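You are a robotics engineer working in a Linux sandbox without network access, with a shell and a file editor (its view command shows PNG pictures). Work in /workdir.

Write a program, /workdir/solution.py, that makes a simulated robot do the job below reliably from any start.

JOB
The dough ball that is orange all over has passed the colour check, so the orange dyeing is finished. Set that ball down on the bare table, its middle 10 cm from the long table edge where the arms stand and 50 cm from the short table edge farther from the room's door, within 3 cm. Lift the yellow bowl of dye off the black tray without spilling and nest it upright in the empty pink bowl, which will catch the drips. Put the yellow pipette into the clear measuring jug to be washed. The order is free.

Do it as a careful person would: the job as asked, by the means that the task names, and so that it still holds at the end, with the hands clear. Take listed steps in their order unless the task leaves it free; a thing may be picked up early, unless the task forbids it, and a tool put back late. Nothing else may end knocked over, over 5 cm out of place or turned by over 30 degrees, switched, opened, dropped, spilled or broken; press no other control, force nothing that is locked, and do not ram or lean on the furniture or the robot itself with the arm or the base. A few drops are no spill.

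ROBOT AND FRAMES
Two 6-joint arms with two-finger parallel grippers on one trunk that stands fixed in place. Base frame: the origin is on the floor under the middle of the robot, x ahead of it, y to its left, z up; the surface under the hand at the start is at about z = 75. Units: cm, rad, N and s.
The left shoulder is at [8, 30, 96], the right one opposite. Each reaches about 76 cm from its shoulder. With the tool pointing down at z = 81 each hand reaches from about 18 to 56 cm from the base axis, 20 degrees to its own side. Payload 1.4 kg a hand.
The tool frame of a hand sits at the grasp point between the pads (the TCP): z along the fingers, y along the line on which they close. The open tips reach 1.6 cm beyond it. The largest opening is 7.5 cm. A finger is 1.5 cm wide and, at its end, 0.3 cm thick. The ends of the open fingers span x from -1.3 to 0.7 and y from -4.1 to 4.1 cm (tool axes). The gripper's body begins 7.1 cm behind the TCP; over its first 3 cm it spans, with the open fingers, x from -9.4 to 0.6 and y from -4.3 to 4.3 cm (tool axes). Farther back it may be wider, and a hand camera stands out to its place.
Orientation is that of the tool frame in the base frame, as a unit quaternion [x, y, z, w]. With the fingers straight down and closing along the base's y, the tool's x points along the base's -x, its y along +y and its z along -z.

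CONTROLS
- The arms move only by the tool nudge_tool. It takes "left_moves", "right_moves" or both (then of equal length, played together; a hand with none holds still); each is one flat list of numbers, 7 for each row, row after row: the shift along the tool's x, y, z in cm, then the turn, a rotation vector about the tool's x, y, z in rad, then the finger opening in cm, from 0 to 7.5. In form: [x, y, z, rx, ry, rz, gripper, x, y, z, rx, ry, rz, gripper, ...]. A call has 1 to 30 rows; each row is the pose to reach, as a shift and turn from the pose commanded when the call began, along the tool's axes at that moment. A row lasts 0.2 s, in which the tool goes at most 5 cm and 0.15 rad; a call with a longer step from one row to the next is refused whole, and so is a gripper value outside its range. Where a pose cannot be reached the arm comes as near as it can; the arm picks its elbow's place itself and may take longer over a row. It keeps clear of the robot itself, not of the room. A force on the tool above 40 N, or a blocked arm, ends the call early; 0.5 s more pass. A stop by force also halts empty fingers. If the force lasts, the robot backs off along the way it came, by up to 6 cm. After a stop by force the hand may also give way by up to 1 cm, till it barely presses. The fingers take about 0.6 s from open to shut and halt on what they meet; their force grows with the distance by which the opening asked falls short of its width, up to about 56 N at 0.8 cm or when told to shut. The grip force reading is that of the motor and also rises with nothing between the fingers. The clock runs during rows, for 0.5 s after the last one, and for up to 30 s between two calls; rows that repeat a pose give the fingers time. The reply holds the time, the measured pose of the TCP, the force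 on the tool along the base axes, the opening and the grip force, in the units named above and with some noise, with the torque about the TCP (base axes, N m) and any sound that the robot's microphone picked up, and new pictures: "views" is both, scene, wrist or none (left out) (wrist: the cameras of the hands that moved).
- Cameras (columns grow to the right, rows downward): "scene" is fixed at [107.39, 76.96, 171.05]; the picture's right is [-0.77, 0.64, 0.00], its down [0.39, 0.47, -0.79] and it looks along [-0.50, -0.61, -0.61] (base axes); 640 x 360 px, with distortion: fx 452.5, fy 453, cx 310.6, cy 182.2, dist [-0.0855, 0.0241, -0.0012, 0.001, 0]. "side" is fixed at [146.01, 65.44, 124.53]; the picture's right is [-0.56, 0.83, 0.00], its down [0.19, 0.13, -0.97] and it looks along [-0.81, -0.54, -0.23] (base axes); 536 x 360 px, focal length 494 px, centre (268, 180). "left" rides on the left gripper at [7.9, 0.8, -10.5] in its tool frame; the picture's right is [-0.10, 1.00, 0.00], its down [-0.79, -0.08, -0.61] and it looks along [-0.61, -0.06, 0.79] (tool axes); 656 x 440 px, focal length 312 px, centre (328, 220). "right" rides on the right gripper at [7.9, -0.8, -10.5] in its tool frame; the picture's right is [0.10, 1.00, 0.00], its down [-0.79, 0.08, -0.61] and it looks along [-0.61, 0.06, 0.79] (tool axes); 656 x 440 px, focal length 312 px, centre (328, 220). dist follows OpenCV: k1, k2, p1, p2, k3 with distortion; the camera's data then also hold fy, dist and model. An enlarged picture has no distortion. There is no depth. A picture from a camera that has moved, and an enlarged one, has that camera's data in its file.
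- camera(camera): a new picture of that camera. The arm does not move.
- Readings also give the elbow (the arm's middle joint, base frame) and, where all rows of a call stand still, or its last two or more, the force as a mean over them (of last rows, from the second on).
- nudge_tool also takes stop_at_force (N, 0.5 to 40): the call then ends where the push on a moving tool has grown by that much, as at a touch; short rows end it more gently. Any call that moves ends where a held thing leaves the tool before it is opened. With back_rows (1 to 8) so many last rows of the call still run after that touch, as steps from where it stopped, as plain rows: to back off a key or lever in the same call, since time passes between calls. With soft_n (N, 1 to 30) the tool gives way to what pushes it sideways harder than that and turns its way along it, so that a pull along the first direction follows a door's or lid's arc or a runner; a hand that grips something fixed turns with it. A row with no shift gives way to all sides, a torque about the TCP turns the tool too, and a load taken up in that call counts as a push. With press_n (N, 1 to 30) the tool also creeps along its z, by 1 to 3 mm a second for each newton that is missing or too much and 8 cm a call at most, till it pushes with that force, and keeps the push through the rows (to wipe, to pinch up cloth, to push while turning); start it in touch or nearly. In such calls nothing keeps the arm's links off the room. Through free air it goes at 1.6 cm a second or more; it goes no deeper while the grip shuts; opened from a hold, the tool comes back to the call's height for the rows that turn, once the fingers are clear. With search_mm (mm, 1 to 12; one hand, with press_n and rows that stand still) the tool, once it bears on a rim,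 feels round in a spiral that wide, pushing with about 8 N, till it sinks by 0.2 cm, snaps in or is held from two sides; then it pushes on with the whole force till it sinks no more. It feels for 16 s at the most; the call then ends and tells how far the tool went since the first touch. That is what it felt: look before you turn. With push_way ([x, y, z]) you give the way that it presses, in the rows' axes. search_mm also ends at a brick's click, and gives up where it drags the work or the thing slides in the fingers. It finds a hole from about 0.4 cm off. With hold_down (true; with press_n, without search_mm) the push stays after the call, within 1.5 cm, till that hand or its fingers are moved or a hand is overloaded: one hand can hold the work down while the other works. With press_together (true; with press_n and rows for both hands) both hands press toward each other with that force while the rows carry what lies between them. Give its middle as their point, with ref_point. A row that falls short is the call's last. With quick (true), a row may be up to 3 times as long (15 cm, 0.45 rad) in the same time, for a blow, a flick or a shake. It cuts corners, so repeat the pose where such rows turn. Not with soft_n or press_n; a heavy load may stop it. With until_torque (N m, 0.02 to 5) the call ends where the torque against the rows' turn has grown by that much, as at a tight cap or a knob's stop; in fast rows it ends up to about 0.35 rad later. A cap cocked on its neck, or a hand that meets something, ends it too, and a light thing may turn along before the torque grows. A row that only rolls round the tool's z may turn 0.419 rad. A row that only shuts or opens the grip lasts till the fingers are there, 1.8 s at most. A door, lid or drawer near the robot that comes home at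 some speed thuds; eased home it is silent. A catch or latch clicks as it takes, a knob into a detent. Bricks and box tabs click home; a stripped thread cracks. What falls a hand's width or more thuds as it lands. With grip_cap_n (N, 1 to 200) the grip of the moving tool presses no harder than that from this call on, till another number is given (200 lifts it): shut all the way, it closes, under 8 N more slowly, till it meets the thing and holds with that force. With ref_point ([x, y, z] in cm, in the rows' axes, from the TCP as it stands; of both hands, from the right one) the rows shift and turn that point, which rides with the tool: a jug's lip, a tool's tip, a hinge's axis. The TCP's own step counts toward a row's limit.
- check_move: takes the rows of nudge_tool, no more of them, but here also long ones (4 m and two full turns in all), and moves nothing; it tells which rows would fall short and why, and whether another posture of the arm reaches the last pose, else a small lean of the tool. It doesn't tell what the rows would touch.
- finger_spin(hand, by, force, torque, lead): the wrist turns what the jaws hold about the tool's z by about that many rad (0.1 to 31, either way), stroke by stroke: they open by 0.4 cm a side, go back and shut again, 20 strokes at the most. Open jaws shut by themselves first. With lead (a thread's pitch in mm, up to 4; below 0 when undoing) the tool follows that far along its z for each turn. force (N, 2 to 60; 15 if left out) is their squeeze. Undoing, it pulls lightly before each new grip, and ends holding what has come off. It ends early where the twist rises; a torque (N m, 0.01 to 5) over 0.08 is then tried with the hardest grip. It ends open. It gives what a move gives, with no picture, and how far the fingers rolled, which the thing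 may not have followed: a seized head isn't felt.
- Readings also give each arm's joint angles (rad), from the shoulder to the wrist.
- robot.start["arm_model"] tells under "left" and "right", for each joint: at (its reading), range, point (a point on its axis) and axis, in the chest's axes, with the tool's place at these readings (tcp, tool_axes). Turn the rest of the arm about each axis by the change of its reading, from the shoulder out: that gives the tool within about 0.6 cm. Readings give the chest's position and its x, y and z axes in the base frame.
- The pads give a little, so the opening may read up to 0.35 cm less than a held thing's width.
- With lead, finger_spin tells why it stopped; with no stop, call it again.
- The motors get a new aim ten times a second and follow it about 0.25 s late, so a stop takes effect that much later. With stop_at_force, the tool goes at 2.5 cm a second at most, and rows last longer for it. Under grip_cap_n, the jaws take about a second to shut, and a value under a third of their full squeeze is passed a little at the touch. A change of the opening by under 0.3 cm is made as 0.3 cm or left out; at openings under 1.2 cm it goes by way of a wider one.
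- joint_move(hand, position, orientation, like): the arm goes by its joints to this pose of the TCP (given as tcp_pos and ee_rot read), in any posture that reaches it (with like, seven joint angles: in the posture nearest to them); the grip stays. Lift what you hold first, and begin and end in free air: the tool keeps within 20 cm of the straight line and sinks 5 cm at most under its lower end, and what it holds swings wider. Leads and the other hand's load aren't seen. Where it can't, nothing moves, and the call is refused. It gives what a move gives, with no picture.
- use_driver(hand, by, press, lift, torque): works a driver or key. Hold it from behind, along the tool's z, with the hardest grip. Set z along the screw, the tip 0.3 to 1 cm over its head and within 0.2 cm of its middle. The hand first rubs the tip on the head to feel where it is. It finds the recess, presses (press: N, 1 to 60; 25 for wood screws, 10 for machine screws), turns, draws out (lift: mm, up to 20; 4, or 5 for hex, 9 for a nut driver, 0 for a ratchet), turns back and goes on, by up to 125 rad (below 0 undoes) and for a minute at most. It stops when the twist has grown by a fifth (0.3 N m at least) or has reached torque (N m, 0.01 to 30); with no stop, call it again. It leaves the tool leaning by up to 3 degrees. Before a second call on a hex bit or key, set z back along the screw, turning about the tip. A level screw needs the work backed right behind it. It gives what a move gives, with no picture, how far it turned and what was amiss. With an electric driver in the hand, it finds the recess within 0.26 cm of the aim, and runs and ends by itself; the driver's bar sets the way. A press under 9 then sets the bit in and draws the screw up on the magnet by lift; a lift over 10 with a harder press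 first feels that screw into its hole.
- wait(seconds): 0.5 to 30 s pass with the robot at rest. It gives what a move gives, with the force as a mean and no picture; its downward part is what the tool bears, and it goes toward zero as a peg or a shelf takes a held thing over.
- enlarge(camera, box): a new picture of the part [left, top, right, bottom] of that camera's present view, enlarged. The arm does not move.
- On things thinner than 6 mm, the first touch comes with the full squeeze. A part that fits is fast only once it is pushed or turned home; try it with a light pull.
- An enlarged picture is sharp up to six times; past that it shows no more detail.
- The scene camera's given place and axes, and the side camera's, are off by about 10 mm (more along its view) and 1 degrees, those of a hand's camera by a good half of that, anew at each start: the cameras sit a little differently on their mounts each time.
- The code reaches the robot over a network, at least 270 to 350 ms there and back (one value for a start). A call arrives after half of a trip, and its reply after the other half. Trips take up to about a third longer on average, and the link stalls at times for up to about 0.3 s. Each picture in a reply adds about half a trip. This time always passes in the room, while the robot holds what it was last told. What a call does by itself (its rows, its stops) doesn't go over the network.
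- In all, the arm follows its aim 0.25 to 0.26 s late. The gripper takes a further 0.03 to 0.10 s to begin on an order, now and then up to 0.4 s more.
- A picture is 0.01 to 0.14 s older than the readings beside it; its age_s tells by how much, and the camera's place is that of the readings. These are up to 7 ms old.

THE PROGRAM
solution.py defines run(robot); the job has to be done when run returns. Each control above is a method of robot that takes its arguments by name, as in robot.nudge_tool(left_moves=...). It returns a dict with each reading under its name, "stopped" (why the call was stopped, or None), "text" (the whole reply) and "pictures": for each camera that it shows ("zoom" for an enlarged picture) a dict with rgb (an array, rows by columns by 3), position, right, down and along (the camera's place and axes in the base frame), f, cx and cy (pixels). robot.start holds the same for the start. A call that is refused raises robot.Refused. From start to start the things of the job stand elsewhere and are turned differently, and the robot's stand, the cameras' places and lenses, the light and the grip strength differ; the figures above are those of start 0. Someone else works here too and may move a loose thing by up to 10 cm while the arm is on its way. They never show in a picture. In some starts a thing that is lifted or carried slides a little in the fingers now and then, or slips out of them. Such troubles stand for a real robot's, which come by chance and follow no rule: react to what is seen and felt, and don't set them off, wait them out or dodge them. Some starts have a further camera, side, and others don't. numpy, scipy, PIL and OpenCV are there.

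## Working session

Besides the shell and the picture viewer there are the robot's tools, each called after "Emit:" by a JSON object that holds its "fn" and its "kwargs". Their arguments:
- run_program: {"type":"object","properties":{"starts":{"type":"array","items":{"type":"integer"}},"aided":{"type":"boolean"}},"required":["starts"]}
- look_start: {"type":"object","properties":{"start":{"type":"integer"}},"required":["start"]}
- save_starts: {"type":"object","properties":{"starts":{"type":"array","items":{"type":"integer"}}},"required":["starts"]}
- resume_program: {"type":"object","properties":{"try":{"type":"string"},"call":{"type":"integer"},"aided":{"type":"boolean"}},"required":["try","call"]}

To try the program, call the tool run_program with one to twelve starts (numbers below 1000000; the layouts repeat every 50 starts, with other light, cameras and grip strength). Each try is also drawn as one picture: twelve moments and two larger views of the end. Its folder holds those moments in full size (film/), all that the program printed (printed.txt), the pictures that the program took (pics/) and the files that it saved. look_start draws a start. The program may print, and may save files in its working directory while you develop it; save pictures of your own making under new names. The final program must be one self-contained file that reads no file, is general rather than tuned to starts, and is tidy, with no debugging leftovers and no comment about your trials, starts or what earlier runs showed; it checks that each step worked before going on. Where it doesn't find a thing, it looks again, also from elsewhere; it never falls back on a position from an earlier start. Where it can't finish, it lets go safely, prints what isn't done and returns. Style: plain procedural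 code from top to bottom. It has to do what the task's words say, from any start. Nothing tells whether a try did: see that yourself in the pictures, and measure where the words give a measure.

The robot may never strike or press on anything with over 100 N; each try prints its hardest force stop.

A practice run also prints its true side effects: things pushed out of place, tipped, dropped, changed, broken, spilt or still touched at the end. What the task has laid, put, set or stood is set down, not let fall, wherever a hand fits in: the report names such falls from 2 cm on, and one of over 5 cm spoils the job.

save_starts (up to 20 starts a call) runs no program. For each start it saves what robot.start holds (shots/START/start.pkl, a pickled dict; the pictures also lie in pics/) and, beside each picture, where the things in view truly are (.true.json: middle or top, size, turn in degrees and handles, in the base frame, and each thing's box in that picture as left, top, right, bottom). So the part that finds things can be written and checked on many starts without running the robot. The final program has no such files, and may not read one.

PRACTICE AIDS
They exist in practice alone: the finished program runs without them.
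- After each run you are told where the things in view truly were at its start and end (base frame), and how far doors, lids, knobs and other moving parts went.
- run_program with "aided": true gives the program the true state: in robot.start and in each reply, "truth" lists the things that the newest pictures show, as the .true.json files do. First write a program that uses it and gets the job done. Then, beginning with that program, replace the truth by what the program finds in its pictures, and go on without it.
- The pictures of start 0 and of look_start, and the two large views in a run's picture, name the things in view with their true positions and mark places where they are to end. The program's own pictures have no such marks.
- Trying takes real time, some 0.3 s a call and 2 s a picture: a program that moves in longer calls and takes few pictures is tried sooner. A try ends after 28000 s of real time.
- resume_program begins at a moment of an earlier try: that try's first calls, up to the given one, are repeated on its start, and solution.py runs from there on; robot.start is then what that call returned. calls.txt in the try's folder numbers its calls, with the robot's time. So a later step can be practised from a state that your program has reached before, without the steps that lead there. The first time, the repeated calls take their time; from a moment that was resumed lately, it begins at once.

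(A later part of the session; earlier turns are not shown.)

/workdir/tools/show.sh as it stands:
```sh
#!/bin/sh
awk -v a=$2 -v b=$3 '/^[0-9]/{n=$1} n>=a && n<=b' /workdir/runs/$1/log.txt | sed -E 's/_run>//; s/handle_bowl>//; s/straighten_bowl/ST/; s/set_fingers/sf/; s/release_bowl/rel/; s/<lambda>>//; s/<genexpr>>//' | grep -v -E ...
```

Emit:
{"fn": "run_program", "kwargs": {"starts": [250,253,256,259,262,265,268,271,274,277,280,283], "aided": true}}

```text
start 250: the program ran to its end; ended at 439 s after 150 calls; force stops 0; side effects: none; picture: runs/056_start250/film.png
truly, at the start (base frame, cm): all-orange dough ball middle [63.0, 20.0, 77.7], turned 90.0 degrees; craft table middle [102.0, 20.0, 37.5], turned 90.0 degrees; plastic bowl middle [66.0, 9.0, 78.0], turned 90.0 degrees; plastic bowl middle [46.2, 30.7, 77.7], turned 88.0 degrees; yellow pipette middle [45.0, 7.3, 75.5], turned -90.0 degrees; measuring jug middle [65.5, -20.0, 82.2], turned 0.0 degrees; scrap of dried leaf middle [50.8, 18.2, 75.2], turned 90.0 degrees; dark dried chickpea middle [51.3, 9.8, 75.3], turned 90.0 degrees; dark dried chickpea middle [50.1, 7.9, 75.4], turned 90.0 degrees; steel mixing bowl middle [57.0, -54.0, 80.2], turned 90.0 degrees; yellow pipette bulb middle [45.4, 1.9, 75.7], slid to -0.0 (shut 0.0, open 0.6); orange-dotted dough ball middle [70.5, 22.0, 77.4], turned 90.0 degrees; dark dried chickpea middle [59.4, -4.1, 75.4], turned 90.0 degrees; lid middle [47.5, 67.0, 86.1], turned 98.0 degrees; orange-flecked dough ball middle [72.5, 13.2, 77.4], turned 90.0 degrees; dye bottle middle [47.5, 67.0, 80.8], turned 98.0 degrees
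truly, at the end (base frame, cm): all-orange dough ball middle [50.1, -21.6, 77.4], turned 44.0 degrees; craft table middle [102.0, 20.0, 37.5], turned 90.0 degrees; plastic bowl middle [46.1, 30.6, 79.3], turned 89.0 degrees; plastic bowl middle [46.1, 30.6, 77.7], turned 89.0 degrees; yellow pipette middle [65.6, -19.4, 82.0], turned -171.0 degrees; measuring jug middle [65.5, -20.0, 82.2], turned 0.0 degrees; lid middle [47.5, 67.0, 86.1], turned 98.0 degrees; steel mixing bowl middle [57.0, -54.0, 80.2], turned 90.0 degrees; scrap of dried leaf middle [50.8, 18.2, 75.2], turned 90.0 degrees; dye bottle middle [47.5, 67.0, 80.8], turned 98.0 degrees; lid middle [48.7, 73.8, 86.1], turned 80.0 degrees; dye bottle middle [48.7, 73.8, 80.8], turned 80.0 degrees; dark dried chickpea middle [50.1, 7.9, 75.4], turned 90.0 degrees
truly, parts that move: yellow pipette bulb slides from 0 (shut) to 6 (open) mm: -0 at the start, -0 to -0 on the way, -0 at the end; red-stained pipette bulb slides from 0 (shut) to 6 (open) mm: -0 at the start, -0 to -0 on the way, -0 at the end; kitchen scale tare button slides from 0 (shut) to 2 (open) mm: -0 at the start, -0 to -0 on the way, -0 at the end
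All three steps are done.

start 253: the program ran to its end; ended at 376 s after 126 calls; force stops 0; side effects: none; picture: runs/056_start253/film.png
truly, at the start (base frame, cm): all-orange dough ball middle [63.0, 20.0, 77.7], turned 90.0 degrees; craft table middle [102.0, 20.0, 37.5], turned 90.0 degrees; plastic bowl middle [66.0, 9.0, 78.0], turned 90.0 degrees; plastic bowl middle [46.1, 34.8, 77.7], turned 89.0 degrees; yellow pipette middle [42.1, -6.1, 75.5], turned 84.0 degrees; measuring jug middle [65.5, -20.0, 82.2], turned 0.0 degrees; scrap of dried leaf middle [50.8, 18.2, 75.2], turned 90.0 degrees; dark dried chickpea middle [51.3, 9.8, 75.3], turned 90.0 degrees; dark dried chickpea middle [50.1, 7.9, 75.4], turned 90.0 degrees; steel mixing bowl middle [57.0, -54.0, 80.2], turned 90.0 degrees; orange-dotted dough ball middle [70.5, 22.0, 77.4], turned 90.0 degrees; dark dried chickpea middle [59.4, -4.1, 75.4], turned 90.0 degrees; lid middle [47.5, 67.0, 86.1], turned 98.0 degrees; orange-flecked dough ball middle [72.5, 13.2, 77.4], turned 90.0 degrees; dye bottle middle [47.5, 67.0, 80.8], turned 98.0 degrees; split dough ball middle [77.1, 28.1, 77.4], turned 90.0 degrees
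truly, at the end (base frame, cm): all-orange dough ball middle [50.8, -21.8, 77.4], turned 61.0 degrees; craft table middle [102.0, 20.0, 37.5], turned 90.0 degrees; plastic bowl middle [46.1, 34.7, 79.3], turned 90.0 degrees; plastic bowl middle [46.1, 34.7, 77.7], turned 90.0 degrees; yellow pipette middle [65.9, -19.4, 82.1], turned -175.0 degrees; measuring jug middle [65.5, -20.0, 82.2], turned 0.0 degrees; lid middle [47.5, 67.0, 86.1], turned 98.0 degrees; steel mixing bowl middle [57.0, -54.0, 80.2], turned 90.0 degrees; scrap of dried leaf middle [50.8, 18.2, 75.2], turned 90.0 degrees; dye bottle middle [47.5, 67.0, 80.8], turned 98.0 degrees; lid middle [48.7, 73.8, 86.1], turned 80.0 degrees; dye bottle middle [48.7, 73.8, 80.8], turned 80.0 degrees; dark dried chickpea middle [50.1, 7.9, 75.4], turned 90.0 degrees
truly, parts that move: yellow pipette bulb slides from 0 (shut) to 6 (open) mm: -0 at the start, -0 to -0 on the way, -0 at the end; kitchen scale tare button slides from 0 (shut) to 2 (open) mm: -0 at the start, -0 to -0 on the way, -0 at the end; red-stained pipette bulb slides from 0 (shut) to 6 (open) mm: -0 at the start, -0 to -0 on the way, -0 at the end
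All three steps are done.

start 256: the program ran to its end; ended at 486 s after 169 calls; force stops 0; side effects: none; picture: runs/056_start256/film.png
truly, at the start (base frame, cm): all-orange dough ball middle [68.0, 20.0, 77.7], turned 90.0 degrees; craft table middle [107.0, 20.0, 37.5], turned 90.0 degrees; plastic bowl middle [71.0, 9.0, 78.0], turned 90.0 degrees; plastic bowl middle [50.8, 32.9, 77.7], turned 112.0 degrees; yellow pipette middle [50.3, 3.6, 75.5], turned 88.0 degrees; measuring jug middle [70.5, -20.0, 82.2], turned 0.0 degrees; scrap of dried leaf middle [55.8, 18.2, 75.2], turned 90.0 degrees; yellow pipette bulb middle [50.1, 9.0, 75.7], slid to -0.0 (shut 0.0, open 0.6); dark dried chickpea middle [56.3, 9.8, 75.3], turned 90.0 degrees; dark dried chickpea middle [55.1, 7.9, 75.4], turned 90.0 degrees; steel mixing bowl middle [62.0, -54.0, 80.2], turned 90.0 degrees; dark dried chickpea middle [64.4, -4.1, 75.4], turned 90.0 degrees; orange-dotted dough ball middle [75.5, 22.0, 77.4], turned 90.0 degrees; lid middle [52.5, 67.0, 86.1], turned 98.0 degrees; dye bottle middle [52.5, 67.0, 80.8], turned 98.0 degrees; orange-flecked dough ball middle [77.5, 13.2, 77.4], turned 90.0 degrees
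truly, at the end (base frame, cm): all-orange dough ball middle [55.5, -22.0, 77.4], turned 74.0 degrees; craft table middle [107.0, 20.0, 37.5], turned 90.0 degrees; plastic bowl middle [50.8, 32.6, 79.3], turned 92.0 degrees; plastic bowl middle [50.8, 32.6, 77.7], turned 112.0 degrees; yellow pipette middle [72.2, -19.3, 82.6], turned -172.0 degrees; measuring jug middle [70.5, -20.0, 82.2], turned 0.0 degrees; lid middle [52.5, 67.0, 86.1], turned 98.0 degrees; steel mixing bowl middle [62.0, -54.0, 80.2], turned 90.0 degrees; dye bottle middle [52.5, 67.0, 80.8], turned 98.0 degrees; scrap of dried leaf middle [55.8, 18.2, 75.2], turned 90.0 degrees; lid middle [53.7, 73.8, 86.1], turned 80.0 degrees
truly, parts that move: yellow pipette bulb slides from 0 (shut) to 6 (open) mm: -0 at the start, -0 to -0 on the way, -0 at the end; kitchen scale tare button slides from 0 (shut) to 2 (open) mm: -0 at the start, -0 to -0 on the way, -0 at the end
All three steps are done.

start 259: the program ran to its end; ended at 421 s after 144 calls; force stops 0; side effects: none; picture: runs/056_start259/film.png
truly, at the start (base frame, cm): all-orange dough ball middle [63.0, 20.0, 77.7], turned 90.0 degrees; craft table middle [102.0, 20.0, 37.5], turned 90.0 degrees; plastic bowl middle [66.0, 9.0, 78.0], turned 90.0 degrees; plastic bowl middle [45.3, 35.2, 77.7], turned -166.0 degrees; yellow pipette middle [46.7, -9.3, 75.5], turned -68.0 degrees; measuring jug middle [65.5, -20.0, 82.2], turned 0.0 degrees; scrap of dried leaf middle [50.8, 18.2, 75.2], turned 90.0 degrees; yellow pipette bulb middle [49.1, -14.2, 75.7], slid to -0.0 (shut 0.0, open 0.6); dark dried chickpea middle [51.3, 9.8, 75.3], turned 90.0 degrees; dark dried chickpea middle [50.1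, 7.9, 75.4], turned 90.0 degrees; steel mixing bowl middle [57.0, -54.0, 80.2], turned 90.0 degrees; orange-dotted dough ball middle [70.5, 22.0, 77.4], turned 90.0 degrees; dark dried chickpea middle [59.4, -4.1, 75.4], turned 90.0 degrees; lid middle [47.5, 67.0, 86.1], turned 98.0 degrees; dye bottle middle [47.5, 67.0, 80.8], turned 98.0 degrees; orange-flecked dough ball middle [72.5, 13.2, 77.4], turned 90.0 degrees
truly, at the end (base frame, cm): all-orange dough ball middle [50.5, -22.1, 77.4], turned 74.0 degrees; craft table middle [102.0, 20.0, 37.5], turned 90.0 degrees; plastic bowl middle [45.1, 34.9, 79.6], turned 90.0 degrees; plastic bowl middle [45.1, 34.9, 77.7], turned -162.0 degrees; yellow pipette middle [66.1, -19.5, 82.2], turned -171.0 degrees; measuring jug middle [65.5, -20.0, 82.2], turned 0.0 degrees; lid middle [47.5, 67.0, 86.1], turned 98.0 degrees; steel mixing bowl middle [57.0, -54.0, 80.2], turned 90.0 degrees; scrap of dried leaf middle [50.8, 18.2, 75.2], turned 90.0 degrees; dye bottle middle [47.5, 67.0, 80.8], turned 98.0 degrees; lid middle [48.7, 73.8, 86.1], turned 80.0 degrees; dark dried chickpea middle [50.1, 7.9, 75.4], turned 90.0 degrees; dye bottle middle [48.7, 73.8, 80.8], turned 80.0 degrees
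truly, parts that move: yellow pipette bulb slides from 0 (shut) to 6 (open) mm: -0 at the start, -0 to -0 on the way, -0 at the end; red-stained pipette bulb slides from 0 (shut) to 6 (open) mm: -0 at the start, -0 to -0 on the way, -0 at the end; kitchen scale tare button slides from 0 (shut) to 2 (open) mm: -0 at the start, -0 to -0 on the way, -0 at the end
All three steps are done.

start 262: the program ran to its end; ended at 411 s after 143 calls; force stops 0; side effects: none; picture: runs/056_start262/film.png
truly, at the start (base frame, cm): all-orange dough ball middle [63.0, 25.0, 77.7], turned 90.0 degrees; craft table middle [102.0, 25.0, 37.5], turned 90.0 degrees; plastic bowl middle [66.0, 14.0, 78.0], turned 90.0 degrees; plastic bowl middle [45.4, 37.2, 77.7], turned 14.0 degrees; yellow pipette middle [46.8, 4.9, 75.5], turned 141.0 degrees; measuring jug middle [65.5, -15.0, 82.2], turned 0.0 degrees; scrap of dried leaf middle [50.8, 23.2, 75.2], turned 90.0 degrees; dark dried chickpea middle [50.1, 12.9, 75.4], turned 90.0 degrees; yellow pipette bulb middle [42.3, 7.9, 75.7], slid to -0.0 (shut 0.0, open 0.6); steel mixing bowl middle [57.0, -49.0, 80.2], turned 90.0 degrees; orange-dotted dough ball middle [70.5, 27.0, 77.4], turned 90.0 degrees; orange-flecked dough ball middle [72.5, 18.2, 77.4], turned 90.0 degrees; dark dried chickpea middle [59.4, 0.9, 75.4], turned 90.0 degrees; kitchen scale middle [77.0, -29.5, 75.9], turned 94.0 degrees; split dough ball middle [77.1, 33.1, 77.4], turned 90.0 degrees; blue-patched dough ball middle [77.2, 19.9, 77.5], turned 90.0 degrees
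truly, at the end (base frame, cm): all-orange dough ball middle [50.3, -17.3, 77.4], turned 75.0 degrees; craft table middle [102.0, 25.0, 37.5], turned 90.0 degrees; plastic bowl middle [45.1, 37.3, 79.3], turned 92.0 degrees; plastic bowl middle [45.1, 37.3, 77.7], turned 12.0 degrees; yellow pipette middle [66.1, -13.9, 82.2], turned -161.0 degrees; measuring jug middle [65.5, -15.0, 82.2], turned 0.0 degrees; steel mixing bowl middle [57.0, -49.0, 80.2], turned 90.0 degrees; scrap of dried leaf middle [50.8, 23.2, 75.2], turned 90.0 degrees; lid middle [47.5, 72.0, 86.1], turned 98.0 degrees; dark dried chickpea middle [50.1, 12.9, 75.4], turned 90.0 degrees; dye bottle middle [47.5, 72.0, 80.8], turned 98.0 degrees
truly, parts that move: yellow pipette bulb slides from 0 (shut) to 6 (open) mm: -0 at the start, -0 to -0 on the way, -0 at the end; kitchen scale tare button slides from 0 (shut) to 2 (open) mm: -0 at the start, -0 to -0 on the way, -0 at the end
All three steps are done.

start 265: the program ran to its end; ended at 397 s after 133 calls; force stops 0; side effects: none; picture: runs/056_start265/film.png
truly, at the start (base frame, cm): all-orange dough ball middle [63.0, 25.0, 77.7], turned 90.0 degrees; craft table middle [102.0, 25.0, 37.5], turned 90.0 degrees; plastic bowl middle [66.0, 14.0, 78.0], turned 90.0 degrees; plastic bowl middle [44.6, 35.3, 77.7], turned 179.0 degrees; yellow pipette middle [42.1, 13.8, 75.5], turned 107.0 degrees; measuring jug middle [65.5, -15.0, 82.2], turned 0.0 degrees; yellow pipette bulb middle [40.2, 18.9, 75.7], slid to -0.0 (shut 0.0, open 0.6); scrap of dried leaf middle [50.8, 23.2, 75.2], turned 90.0 degrees; dark dried chickpea middle [51.3, 14.8, 75.3], turned 90.0 degrees; dark dried chickpea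 middle [50.1, 12.9, 75.4], turned 90.0 degrees; steel mixing bowl middle [57.0, -49.0, 80.2], turned 90.0 degrees; orange-dotted dough ball middle [70.5, 27.0, 77.4], turned 90.0 degrees; orange-flecked dough ball middle [72.5, 18.2, 77.4], turned 90.0 degrees; dark dried chickpea middle [59.4, 0.9, 75.4], turned 90.0 degrees; split dough ball middle [77.1, 33.1, 77.4], turned 90.0 degrees; kitchen scale middle [77.0, -29.5, 75.9], turned 94.0 degrees
truly, at the end (base frame, cm): all-orange dough ball middle [50.8, -17.3, 77.4], turned 59.0 degrees; craft table middle [102.0, 25.0, 37.5], turned 90.0 degrees; plastic bowl middle [44.1, 35.4, 79.5], turned 85.0 degrees; plastic bowl middle [44.1, 35.4, 77.7], turned -178.0 degrees; yellow pipette middle [66.2, -14.5, 82.2], turned -164.0 degrees; measuring jug middle [65.5, -15.0, 82.2], turned 0.0 degrees; steel mixing bowl middle [57.0, -49.0, 80.2], turned 90.0 degrees; scrap of dried leaf middle [50.8, 23.2, 75.2], turned 90.0 degrees; lid middle [47.5, 72.0, 86.1], turned 98.0 degrees; dark dried chickpea middle [50.1, 12.9, 75.4], turned 90.0 degrees; dye bottle middle [47.5, 72.0, 80.8], turned 98.0 degrees
truly, parts that move: yellow pipette bulb slides from 0 (shut) to 6 (open) mm: -0 at the start, -0 to -0 on the way, -0 at the end; kitchen scale tare button slides from 0 (shut) to 2 (open) mm: -0 at the start, -0 to -0 on the way, -0 at the end
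All three steps are done.

start 268: the program ran to its end; ended at 481 s after 162 calls; force stops 0; side effects: none; picture: runs/056_start268/film.png
truly, at the start (base frame, cm): all-orange dough ball middle [68.0, 20.0, 77.7], turned 90.0 degrees; craft table middle [107.0, 20.0, 37.5], turned 90.0 degrees; plastic bowl middle [71.0, 9.0, 78.0], turned 90.0 degrees; plastic bowl middle [51.8, 26.4, 77.7], turned 83.0 degrees; yellow pipette middle [50.5, 10.7, 75.5], turned -77.0 degrees; measuring jug middle [70.5, -20.0, 82.2], turned 0.0 degrees; scrap of dried leaf middle [55.8, 18.2, 75.2], turned 90.0 degrees; dark dried chickpea middle [56.3, 9.8, 75.3], turned 90.0 degrees; dark dried chickpea middle [55.1, 7.9, 75.4], turned 90.0 degrees; yellow pipette bulb middle [52.1, 5.5, 75.7], slid to -0.0 (shut 0.0, open 0.6); steel mixing bowl middle [62.0, -54.0, 80.2], turned 90.0 degrees; dark dried chickpea middle [64.4, -4.1, 75.4], turned 90.0 degrees; orange-dotted dough ball middle [75.5, 22.0, 77.4], turned 90.0 degrees; lid middle [52.5, 67.0, 86.1], turned 98.0 degrees; dye bottle middle [52.5, 67.0, 80.8], turned 98.0 degrees; orange-flecked dough ball middle [77.5, 13.2, 77.4], turned 90.0 degrees
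truly, at the end (base frame, cm): all-orange dough ball middle [55.6, -21.8, 77.4], turned 60.0 degrees; craft table middle [107.0, 20.0, 37.5], turned 90.0 degrees; plastic bowl middle [51.7, 26.3, 79.3], turned 84.0 degrees; plastic bowl middle [51.7, 26.3, 77.7], turned 84.0 degrees; yellow pipette middle [71.6, -19.5, 82.4], turned -170.0 degrees; measuring jug middle [70.5, -20.0, 82.2], turned 0.0 degrees; lid middle [52.5, 67.0, 86.1], turned 98.0 degrees; steel mixing bowl middle [62.0, -54.0, 80.2], turned 90.0 degrees; dye bottle middle [52.5, 67.0, 80.8], turned 98.0 degrees; scrap of dried leaf middle [55.8, 18.2, 75.2], turned 90.0 degrees; lid middle [53.7, 73.8, 86.1], turned 80.0 degrees
truly, parts that move: yellow pipette bulb slides from 0 (shut) to 6 (open) mm: -0 at the start, -0 to -0 on the way, -0 at the end; kitchen scale tare button slides from 0 (shut) to 2 (open) mm: -0 at the start, -0 to -0 on the way, -0 at the end
All three steps are done.

start 271: the program ran to its end; ended at 426 s after 145 calls; force stops 0; side effects: none; picture: runs/056_start271/film.png
truly, at the start (base frame, cm): all-orange dough ball middle [63.0, 25.0, 77.7], turned 90.0 degrees; craft table middle [102.0, 25.0, 37.5], turned 90.0 degrees; plastic bowl middle [66.0, 14.0, 78.0], turned 90.0 degrees; plastic bowl middle [46.0, 41.0, 77.7], turned 107.0 degrees; yellow pipette middle [45.9, 1.5, 75.5], turned 178.0 degrees; measuring jug middle [65.5, -15.0, 82.2], turned 0.0 degrees; scrap of dried leaf middle [50.8, 23.2, 75.2], turned 90.0 degrees; dark dried chickpea middle [51.3, 14.8, 75.3], turned 90.0 degrees; dark dried chickpea middle [50.1, 12.9, 75.4], turned 90.0 degrees; steel mixing bowl middle [57.0, -49.0, 80.2], turned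 90.0 degrees; yellow pipette bulb middle [40.5, 1.3, 75.7], slid to -0.0 (shut 0.0, open 0.6); orange-dotted dough ball middle [70.5, 27.0, 77.4], turned 90.0 degrees; orange-flecked dough ball middle [72.5, 18.2, 77.4], turned 90.0 degrees; dark dried chickpea middle [59.4, 0.9, 75.4], turned 90.0 degrees; kitchen scale middle [77.0, -29.5, 75.9], turned 94.0 degrees; split dough ball middle [77.1, 33.1, 77.4], turned 90.0 degrees
truly, at the end (base frame, cm): all-orange dough ball middle [50.5, -16.9, 77.4], turned 44.0 degrees; craft table middle [102.0, 25.0, 37.5], turned 90.0 degrees; plastic bowl middle [45.7, 40.6, 79.3], turned 89.0 degrees; plastic bowl middle [45.7, 40.6, 77.7], turned 109.0 degrees; yellow pipette middle [65.4, -13.9, 81.9], turned -163.0 degrees; measuring jug middle [65.5, -15.0, 82.2], turned 0.0 degrees; steel mixing bowl middle [57.0, -49.0, 80.2], turned 90.0 degrees; scrap of dried leaf middle [50.8, 23.2, 75.2], turned 90.0 degrees; lid middle [47.5, 72.0, 86.1], turned 98.0 degrees; dark dried chickpea middle [51.3, 14.8, 75.3], turned 90.0 degrees; dark dried chickpea middle [50.1, 12.9, 75.4], turned 90.0 degrees; dye bottle middle [47.5, 72.0, 80.8], turned 98.0 degrees
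truly, parts that move: yellow pipette bulb slides from 0 (shut) to 6 (open) mm: -0 at the start, -0 to -0 on the way, -0 at the end; kitchen scale tare button slides from 0 (shut) to 2 (open) mm: -0 at the start, -0 to -0 on the way, -0 at the end
All three steps are done.

start 274: the program ran to its end; ended at 445 s after 155 calls; force stops 0; side effects: spilled 4 ml or g; something was spilt; picture: runs/056_start274/film.png
truly, at the start (base frame, cm): all-orange dough ball middle [63.0, 15.0, 77.7], turned 90.0 degrees; craft table middle [102.0, 15.0, 37.5], turned 90.0 degrees; plastic bowl middle [66.0, 4.0, 78.0], turned 90.0 degrees; plastic bowl middle [45.9, 23.0, 77.7], turned -10.0 degrees; yellow pipette middle [43.1, -7.2, 75.5], turned 104.0 degrees; measuring jug middle [65.5, -25.0, 82.2], turned 0.0 degrees; scrap of dried leaf middle [50.8, 13.2, 75.2], turned 90.0 degrees; dark dried chickpea middle [51.3, 4.8, 75.3], turned 90.0 degrees; dark dried chickpea middle [59.4, -9.1, 75.4], turned 90.0 degrees; dark dried chickpea middle [50.1, 2.9, 75.4], turned 90.0 degrees; lid middle [47.5, 62.0, 86.1], turned 98.0 degrees; dye bottle middle [47.5, 62.0, 80.8], turned 98.0 degrees; steel mixing bowl middle [57.0, -59.0, 80.2], turned 90.0 degrees; orange-dotted dough ball middle [70.5, 17.0, 77.4], turned 90.0 degrees; split dough ball middle [77.1, 23.1, 77.4], turned 90.0 degrees; lid middle [48.7, 68.8, 86.1], turned 80.0 degrees
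truly, at the end (base frame, cm): all-orange dough ball middle [50.9, -27.1, 77.4], turned 59.0 degrees; craft table middle [102.0, 15.0, 37.5], turned 90.0 degrees; plastic bowl middle [46.9, 26.4, 79.3], turned 63.0 degrees; plastic bowl middle [46.9, 26.4, 77.7], turned -37.0 degrees; yellow pipette middle [65.4, -24.8, 81.8], turned 179.0 degrees; measuring jug middle [65.5, -25.0, 82.2], turned 0.0 degrees; lid middle [47.5, 62.0, 86.1], turned 98.0 degrees; dye bottle middle [47.5, 62.0, 80.8], turned 98.0 degrees; lid middle [48.7, 68.8, 86.1], turned 80.0 degrees; steel mixing bowl middle [57.0, -59.0, 80.2], turned 90.0 degrees; dye bottle middle [48.7, 68.8, 80.8], turned 80.0 degrees; scrap of dried leaf middle [50.8, 13.2, 75.2], turned 90.0 degrees; lid middle [47.5, 75.6, 86.1], turned 93.0 degrees; dye bottle middle [47.5, 75.6, 80.8], turned 93.0 degrees
truly, parts that move: yellow pipette bulb slides from 0 (shut) to 6 (open) mm: -0 at the start, -0 to -0 on the way, -0 at the end; kitchen scale tare button slides from 0 (shut) to 2 (open) mm: -0 at the start, -0 to -0 on the way, -0 at the end
All three steps are done.

start 277: the program ran to its end; ended at 470 s after 165 calls; force stops 0; side effects: none; picture: runs/056_start277/film.png
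truly, at the start (base frame, cm): all-orange dough ball middle [58.0, 15.0, 77.7], turned 90.0 degrees; craft table middle [97.0, 15.0, 37.5], turned 90.0 degrees; plastic bowl middle [61.0, 4.0, 78.0], turned 90.0 degrees; plastic bowl middle [40.1, 32.2, 77.7], turned -80.0 degrees; yellow pipette middle [45.3, -14.9, 75.5], turned 102.0 degrees; measuring jug middle [60.5, -25.0, 82.2], turned 0.0 degrees; scrap of dried leaf middle [45.8, 13.2, 75.2], turned 90.0 degrees; yellow pipette bulb middle [43.8, -9.7, 75.7], slid to -0.0 (shut 0.0, open 0.6); dark dried chickpea middle [54.4, -9.1, 75.4], turned 90.0 degrees; dark dried chickpea middle [46.3, 4.8, 75.3], turned 90.0 degrees; dark dried chickpea middle [45.1, 2.9, 75.4], turned 90.0 degrees; orange-dotted dough ball middle [65.5, 17.0, 77.4], turned 90.0 degrees; lid middle [42.5, 62.0, 86.1], turned 98.0 degrees; steel mixing bowl middle [52.0, -59.0, 80.2], turned 90.0 degrees; dye bottle middle [42.5, 62.0, 80.8], turned 98.0 degrees; split dough ball middle [72.1, 23.1, 77.4], turned 90.0 degrees
truly, at the end (base frame, cm): all-orange dough ball middle [45.5, -27.1, 77.4], turned 65.0 degrees; craft table middle [97.0, 15.0, 37.5], turned 90.0 degrees; plastic bowl middle [39.8, 32.6, 79.3], turned 117.0 degrees; plastic bowl middle [39.8, 32.6, 77.7], turned -83.0 degrees; yellow pipette middle [60.8, -24.8, 82.0], turned -178.0 degrees; measuring jug middle [60.5, -25.0, 82.2], turned 0.0 degrees; lid middle [42.5, 62.0, 86.1], turned 98.0 degrees; dye bottle middle [42.5, 62.0, 80.8], turned 98.0 degrees; steel mixing bowl middle [52.0, -59.0, 80.2], turned 90.0 degrees; lid middle [43.7, 68.8, 86.1], turned 80.0 degrees; dye bottle middle [43.7, 68.8, 80.8], turned 80.0 degrees; scrap of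 dried leaf middle [45.8, 13.2, 75.2], turned 90.0 degrees; lid middle [42.5, 75.6, 86.1], turned 93.0 degrees; dye bottle middle [42.5, 75.6, 80.8], turned 93.0 degrees; plastic bowl middle [58.5, 65.0, 77.7], turned 90.0 degrees
truly, parts that move: yellow pipette bulb slides from 0 (shut) to 6 (open) mm: -0 at the start, -0 to -0 on the way, -0 at the end; red-stained pipette bulb slides from 0 (shut) to 6 (open) mm: -0 at the start, -0 to -0 on the way, -0 at the end; kitchen scale tare button slides from 0 (shut) to 2 (open) mm: -0 at the start, -0 to -0 on the way, -0 at the end
All three steps are done.

start 280: the program ran to its end; ended at 408 s after 138 calls; force stops 0; side effects: none; picture: runs/056_start280/film.png
truly, at the start (base frame, cm): all-orange dough ball middle [68.0, 25.0, 77.7], turned 90.0 degrees; craft table middle [107.0, 25.0, 37.5], turned 90.0 degrees; plastic bowl middle [71.0, 14.0, 78.0], turned 90.0 degrees; plastic bowl middle [51.3, 43.0, 77.7], turned 170.0 degrees; yellow pipette middle [48.5, 13.6, 75.5], turned -121.0 degrees; measuring jug middle [70.5, -15.0, 82.2], turned 0.0 degrees; scrap of dried leaf middle [55.8, 23.2, 75.2], turned 90.0 degrees; yellow pipette bulb middle [46.0, 8.8, 75.7], slid to -0.0 (shut 0.0, open 0.6); steel mixing bowl middle [62.0, -49.0, 80.2], turned 90.0 degrees; orange-dotted dough ball middle [75.5, 27.0, 77.4], turned 90.0 degrees; orange-flecked dough ball middle [77.5, 18.2, 77.4], turned 90.0 degrees; split dough ball middle [82.1, 33.1, 77.4], turned 90.0 degrees; lid middle [52.5, 72.0, 86.1], turned 98.0 degrees; kitchen scale middle [82.0, -29.5, 75.9], turned 94.0 degrees; blue-patched dough ball middle [82.2, 19.9, 77.5], turned 90.0 degrees
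truly, at the end (base frame, cm): all-orange dough ball middle [55.2, -16.4, 77.4], turned 59.0 degrees; craft table middle [107.0, 25.0, 37.5], turned 90.0 degrees; plastic bowl middle [51.0, 42.8, 79.3], turned 89.0 degrees; plastic bowl middle [51.0, 42.8, 77.7], turned 169.0 degrees; yellow pipette middle [72.0, -13.8, 82.5], turned -166.0 degrees; measuring jug middle [70.5, -15.0, 82.2], turned 0.0 degrees; steel mixing bowl middle [62.0, -49.0, 80.2], turned 90.0 degrees; scrap of dried leaf middle [55.8, 23.2, 75.2], turned 90.0 degrees; lid middle [52.5, 72.0, 86.1], turned 98.0 degrees; dark dried chickpea middle [56.3, 14.8, 75.3], turned 90.0 degrees; dark dried chickpea middle [55.1, 12.9, 75.4], turned 90.0 degrees; dye bottle middle [52.5, 72.0, 80.8], turned 98.0 degrees
truly, parts that move: yellow pipette bulb slides from 0 (shut) to 6 (open) mm: -0 at the start, -0 to -0 on the way, -0 at the end; kitchen scale tare button slides from 0 (shut) to 2 (open) mm: -0 at the start, -0 to -0 on the way, -0 at the end; red-stained pipette bulb slides from 0 (shut) to 6 (open) mm: -0 at the start, -0 to -0 on the way, -0 at the end
All three steps are done.

start 283: the program ran to its end; ended at 463 s after 164 calls; force stops 0; side effects: none; picture: runs/056_start283/film.png
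truly, at the start (base frame, cm): all-orange dough ball middle [63.0, 20.0, 77.7], turned 90.0 degrees; craft table middle [102.0, 20.0, 37.5], turned 90.0 degrees; plastic bowl middle [66.0, 9.0, 78.0], turned 90.0 degrees; plastic bowl middle [45.7, 28.2, 77.7], turned -68.0 degrees; yellow pipette middle [46.0, -8.1, 75.5], turned 110.0 degrees; measuring jug middle [65.5, -20.0, 82.2], turned 0.0 degrees; scrap of dried leaf middle [50.8, 18.2, 75.2], turned 90.0 degrees; dark dried chickpea middle [51.3, 9.8, 75.3], turned 90.0 degrees; dark dried chickpea middle [50.1, 7.9, 75.4], turned 90.0 degrees; yellow pipette bulb middle [43.8, -3.1, 75.7], slid to -0.0 (shut 0.0, open 0.6); steel mixing bowl middle [57.0, -54.0, 80.2], turned 90.0 degrees; orange-dotted dough ball middle [70.5, 22.0, 77.4], turned 90.0 degrees; dark dried chickpea middle [59.4, -4.1, 75.4], turned 90.0 degrees; lid middle [47.5, 67.0, 86.1], turned 98.0 degrees; dye bottle middle [47.5, 67.0, 80.8], turned 98.0 degrees; orange-flecked dough ball middle [72.5, 13.2, 77.4], turned 90.0 degrees
truly, at the end (base frame, cm): all-orange dough ball middle [50.8, -22.2, 77.4], turned 59.0 degrees; craft table middle [102.0, 20.0, 37.5], turned 90.0 degrees; plastic bowl middle [45.7, 28.1, 79.5], turned 90.0 degrees; plastic bowl middle [45.7, 28.1, 77.7], turned -66.0 degrees; yellow pipette middle [66.0, -19.1, 82.2], turned -157.0 degrees; measuring jug middle [65.5, -20.0, 82.2], turned 0.0 degrees; lid middle [47.5, 67.0, 86.1], turned 98.0 degrees; steel mixing bowl middle [57.0, -54.0, 80.2], turned 90.0 degrees; scrap of dried leaf middle [50.8, 18.2, 75.2], turned 90.0 degrees; dye bottle middle [47.5, 67.0, 80.8], turned 98.0 degrees; lid middle [48.7, 73.8, 86.1], turned 80.0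 degrees; dark dried chickpea middle [50.1, 7.9, 75.4], turned 90.0 degrees; dye bottle middle [48.7, 73.8, 80.8], turned 80.0 degrees
truly, parts that move: yellow pipette bulb slides from 0 (shut) to 6 (open) mm: -0 at the start, -0 to -0 on the way, -0 at the end; kitchen scale tare button slides from 0 (shut) to 2 (open) mm: -0 at the start, -0 to -0 on the way, -0 at the end
All three steps are done.
```

```bash
cd /workdir; python3 tools/inlog.py let_bowl_in 056 | cut -c1-150;  python3 tools/inlog.py straighten_bowl 056 | cut -c1-150; n=$(grep -m1 let_bowl_in runs/056_start274/log.txt | cut -d' ' -f1); tools/show.sh 056_start274 $((n-3)) $((n+20))
```

```text
056_250 #122 Y82.5 t2 |mv Y81.0 t13 Y80.4 t13 |f0.49/8 |open |back
056_253 #98 Y82.4 t2 |mv Y80.7 t13 |f0.51/7 |open |back
056_256 #140 Y82.4 t0 |mv Y81.0 t13 Y80.5 t13 |f0.57/6 |open |back
056_259 #116 Y82.5 t1 |mv Y81.0 t14 Y80.6 t14 P(0.4) |f0.56/8 |open |back
056_262 #125 Y82.6 t0 |mv Y81.2 t13 Y80.4 t13 |f0.4/8 |open Y79.3 t0 P(0.3) |back
056_265 #103 Y82.8 t1 |mv Y81.2 t14 Y80.6 t14 P(0.3) |f0.43/8 |open |back
056_268 #135 Y82.4 t1 |mv Y80.9 t14 Y80.6 t15 |f0.55/6 |open |back
056_271 #117 Y82.4 t2 |mv Y81.0 t14 Y80.5 t15 P(0.5) |f0.48/8 |open |back
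056_274 #122 Y82.5 t3 |mv Y81.0 t13 Y80.6 t14 P(0.3) |f0.48/8 |open |back
056_277 #138 Y82.4 t0 |mv Y81.3 t14 Y80.6 t15 |f0.48/8 |open |back
056_280 #120 Y82.7 t0 |mv Y80.9 t13 Y80.4 t13 P(0.4) |f0.53/9 |open Y79.3 t0 |back
056_283 #136 Y82.5 t0 |mv Y80.9 t12 Y80.5 t12 |f0.49/8 |open |back
056_250 #132 Y80.4 t13 |mv Y79.3 t0
056_253 #108 Y80.7 t13 |mv Y79.3 t0
056_256 #151 Y80.5 t13 |mv Y79.3 t0 P(0.3)
056_259 #126 Y80.6 t14 |mv Y79.6 t0
056_265 #113 Y80.6 t14 |mv Y79.5 t0 P(0.3)
056_268 #146 Y80.6 t15 |mv Y79.4 t1
056_271 #127 Y80.5 t15 |mv Y79.3 t0
056_274 #133 Y80.6 t14 |mv Y79.3 t0 P(3.4 y-27)
056_277 #149 Y80.6 t15 |mv Y79.3 t0 P(0.4)
056_283 #146 Y80.5 t12 |mv Y79.5 t0
119 344.9 l nest_bowl>settle>settle 4 [43.9 28.  87. ] D25.5 t42 r-29 F [-3  1 -2] gap 0.51 50.5  
      TRUE yellow [45.8 23.3 86.2] 93.0 2
         settled [ 0.06  0.27 -0.02] 0.4 at [43.8  28.03 87.02]
120 None camera left nest_bowl>look_at_held_bowl
   HELD [ 3.12 -3.94  3.94] foot [45.77 23.34 83.16] tilt [-1.79 -0.56] depth 3.41
   SEEN pink middle=[45.86 22.92 74.86] cover=0.5 fill=1.0 score=0.5
121 349.4 l nest_bowl>move 13 [44.  27.5 83.3] D24.9 t40 r-30 F [-1  0  0] gap 0.45 50.2  
      TRUE yellow [46.2 23.  82.5] 96.0 3
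         miss [-0.1 -0.   0.2] 0.4 sag [ 1.1 -0.2  1.4]
122 356.3 l nest_bowl>let_bowl_in>move 30 [44.2 27.5 82.9] D27.2 t38 r-28 F [-2  0 -2] gap 0.42 49.7  
      TRUE yellow [46.4 23.2 81. ] 97.0 13
123 357.7 l nest_bowl>let_bowl_in>move 3 [44.2 27.5 82.9] D27.2 t38 r-28 F [-2  1 -2] gap 0.42 49.9  
         miss [0.  0.1 0.3] 0.4 sag [ 1.1 -0.2  1.4]
124 361.0 l nest_bowl>let_bowl_in>move 12 [44.  27.6 82.5] D27.1 t37 r-27 F [0 1 2] gap 0.42 50.3  
      TRUE yellow [46.2 23.3 80.6] 97.0 14
      TRUE pink [46.2 23.1 77.7] -10.0 
         miss [0.5 0.1 1. ] 1.7 sag [ 1.1 -0.2  1.4]
125 362.8 l nest_bowl>let_bowl_in>sf 4 [44.  27.6 82.4] D27.0 t38 r-27 F [-1  0  2] gap 0.48 7.5  
126 365.3 l nest_bowl>let_bowl_in>back_off>sf 5 [44.  27.6 82.4] D27.1 t37 r-27 F [ 0  1 -1] gap 2.97 0.1  
127 368.5 l nest_bowl>let_bowl_in>back_off>move 11 [43.1 27.3 85.3] D27.3 t37 r-28 F [ 0  1 -2] gap 2.97 0.1  
128 371.4 l nest_bowl>let_bowl_in>back_off>rise>move 10 [43.  27.2 90.3] D29.8 t37 r-28 F [ 1  2 -2] gap 2.97 0.0  
129 376.3 l bowl_done>bowl_in_pink>face>travel 20 [32.1 25.2 96.2] D34.2 t12 r-2 F [ 1  0 -1] gap 7.5 0.2  
130 None camera left bowl_done>bowl_in_pink
   NOTE_NESTED None
      lean [  1.49 -13.11] centre [46.21 23.16 80.36] pink [46.24 22.92 75.  ]
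   BOWL_DONE False
131 378.7 l bowl_in_pink>face>travel 4 [32.4 25.9 95.9] D34.2 t12 r-2 F [-1  0  1] gap 7.5 0.0  
132 None camera left bowl_in_pink
   NOTE_NESTED None
      lean [  1.35 -12.96] centre [46.24 23.19 80.25] pink [46.26 22.96 75.  ]
   PLAN_STRAIGHTENING arm=left score=2.0
133 386.4 l ST>travel 30 [45.4 28.3 89.9] D41.3 t0 r-93 F [-5  0 -1] gap 0.06 0.1  
134 388.3 l ST>travel 5 [45.7 28.4 89.8] D41.5 t1 r-95 F [-3 -1  0] gap 0.06 0.1  
135 391.5 l ST>settle>settle>move 11 [46.  28.4 86.8] D40.3 t1 r-95 F [0 0 2] gap 0.06 0.1  
         settled [ 0.06  0.1  -0.1 ] 0.1 at [45.8  28.08 86.72]
136 397.0 l ST>move 23 [45.9 28.8 83.7] D39.1 t0 r-95 F [0 0 2] gap 0.06 0.1  
      TRUE yellow [46.9 26.4 79.3] 63.0 
      TRUE pink [46.9 26.4 77.7] -37.0 
         miss [ 0.  -0.1  0. ] 0.4 sag [ 0. -0.  0.]
137 400.3 l ST>rise>move 12 [45.9 28.8 90.8] D41.7 t1 r-94 F [ 0  0 -2] gap 0.06 0.0  
138 407.2 l bowl_done>bowl_in_pink>face>travel 30 [32.7 25.9 96.2] D34.3 t13 r-3 F [3 0 1] gap 7.5 0.1  
139 408.8 l bowl_done>bowl_in_pink>face>travel 3 [32.6 25.9 96.1] D34.3 t12 r-2 F [ 2 -1  1] gap 7.5 0.0  
140 None camera left bowl_done>bowl_in_pink
   NOTE_NESTED None
      lean [12.08 -7.49] centre [46.63 26.37 80.21] pink [46.85 26.24 75.  ]
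   BOWL_DONE False
141 411.4 l bowl_in_pink>face>travel 5 [31.8 27.7 96. ] D33.8 t12 r-2 F [ 2 -1  0] gap 7.5 0.0  
142 None camera left bowl_in_pink
   NOTE_NESTED None
      lean [0.58 0.35] centre [46.72 26.37 79.22] pink [46.73 26.38 75.  ]
```

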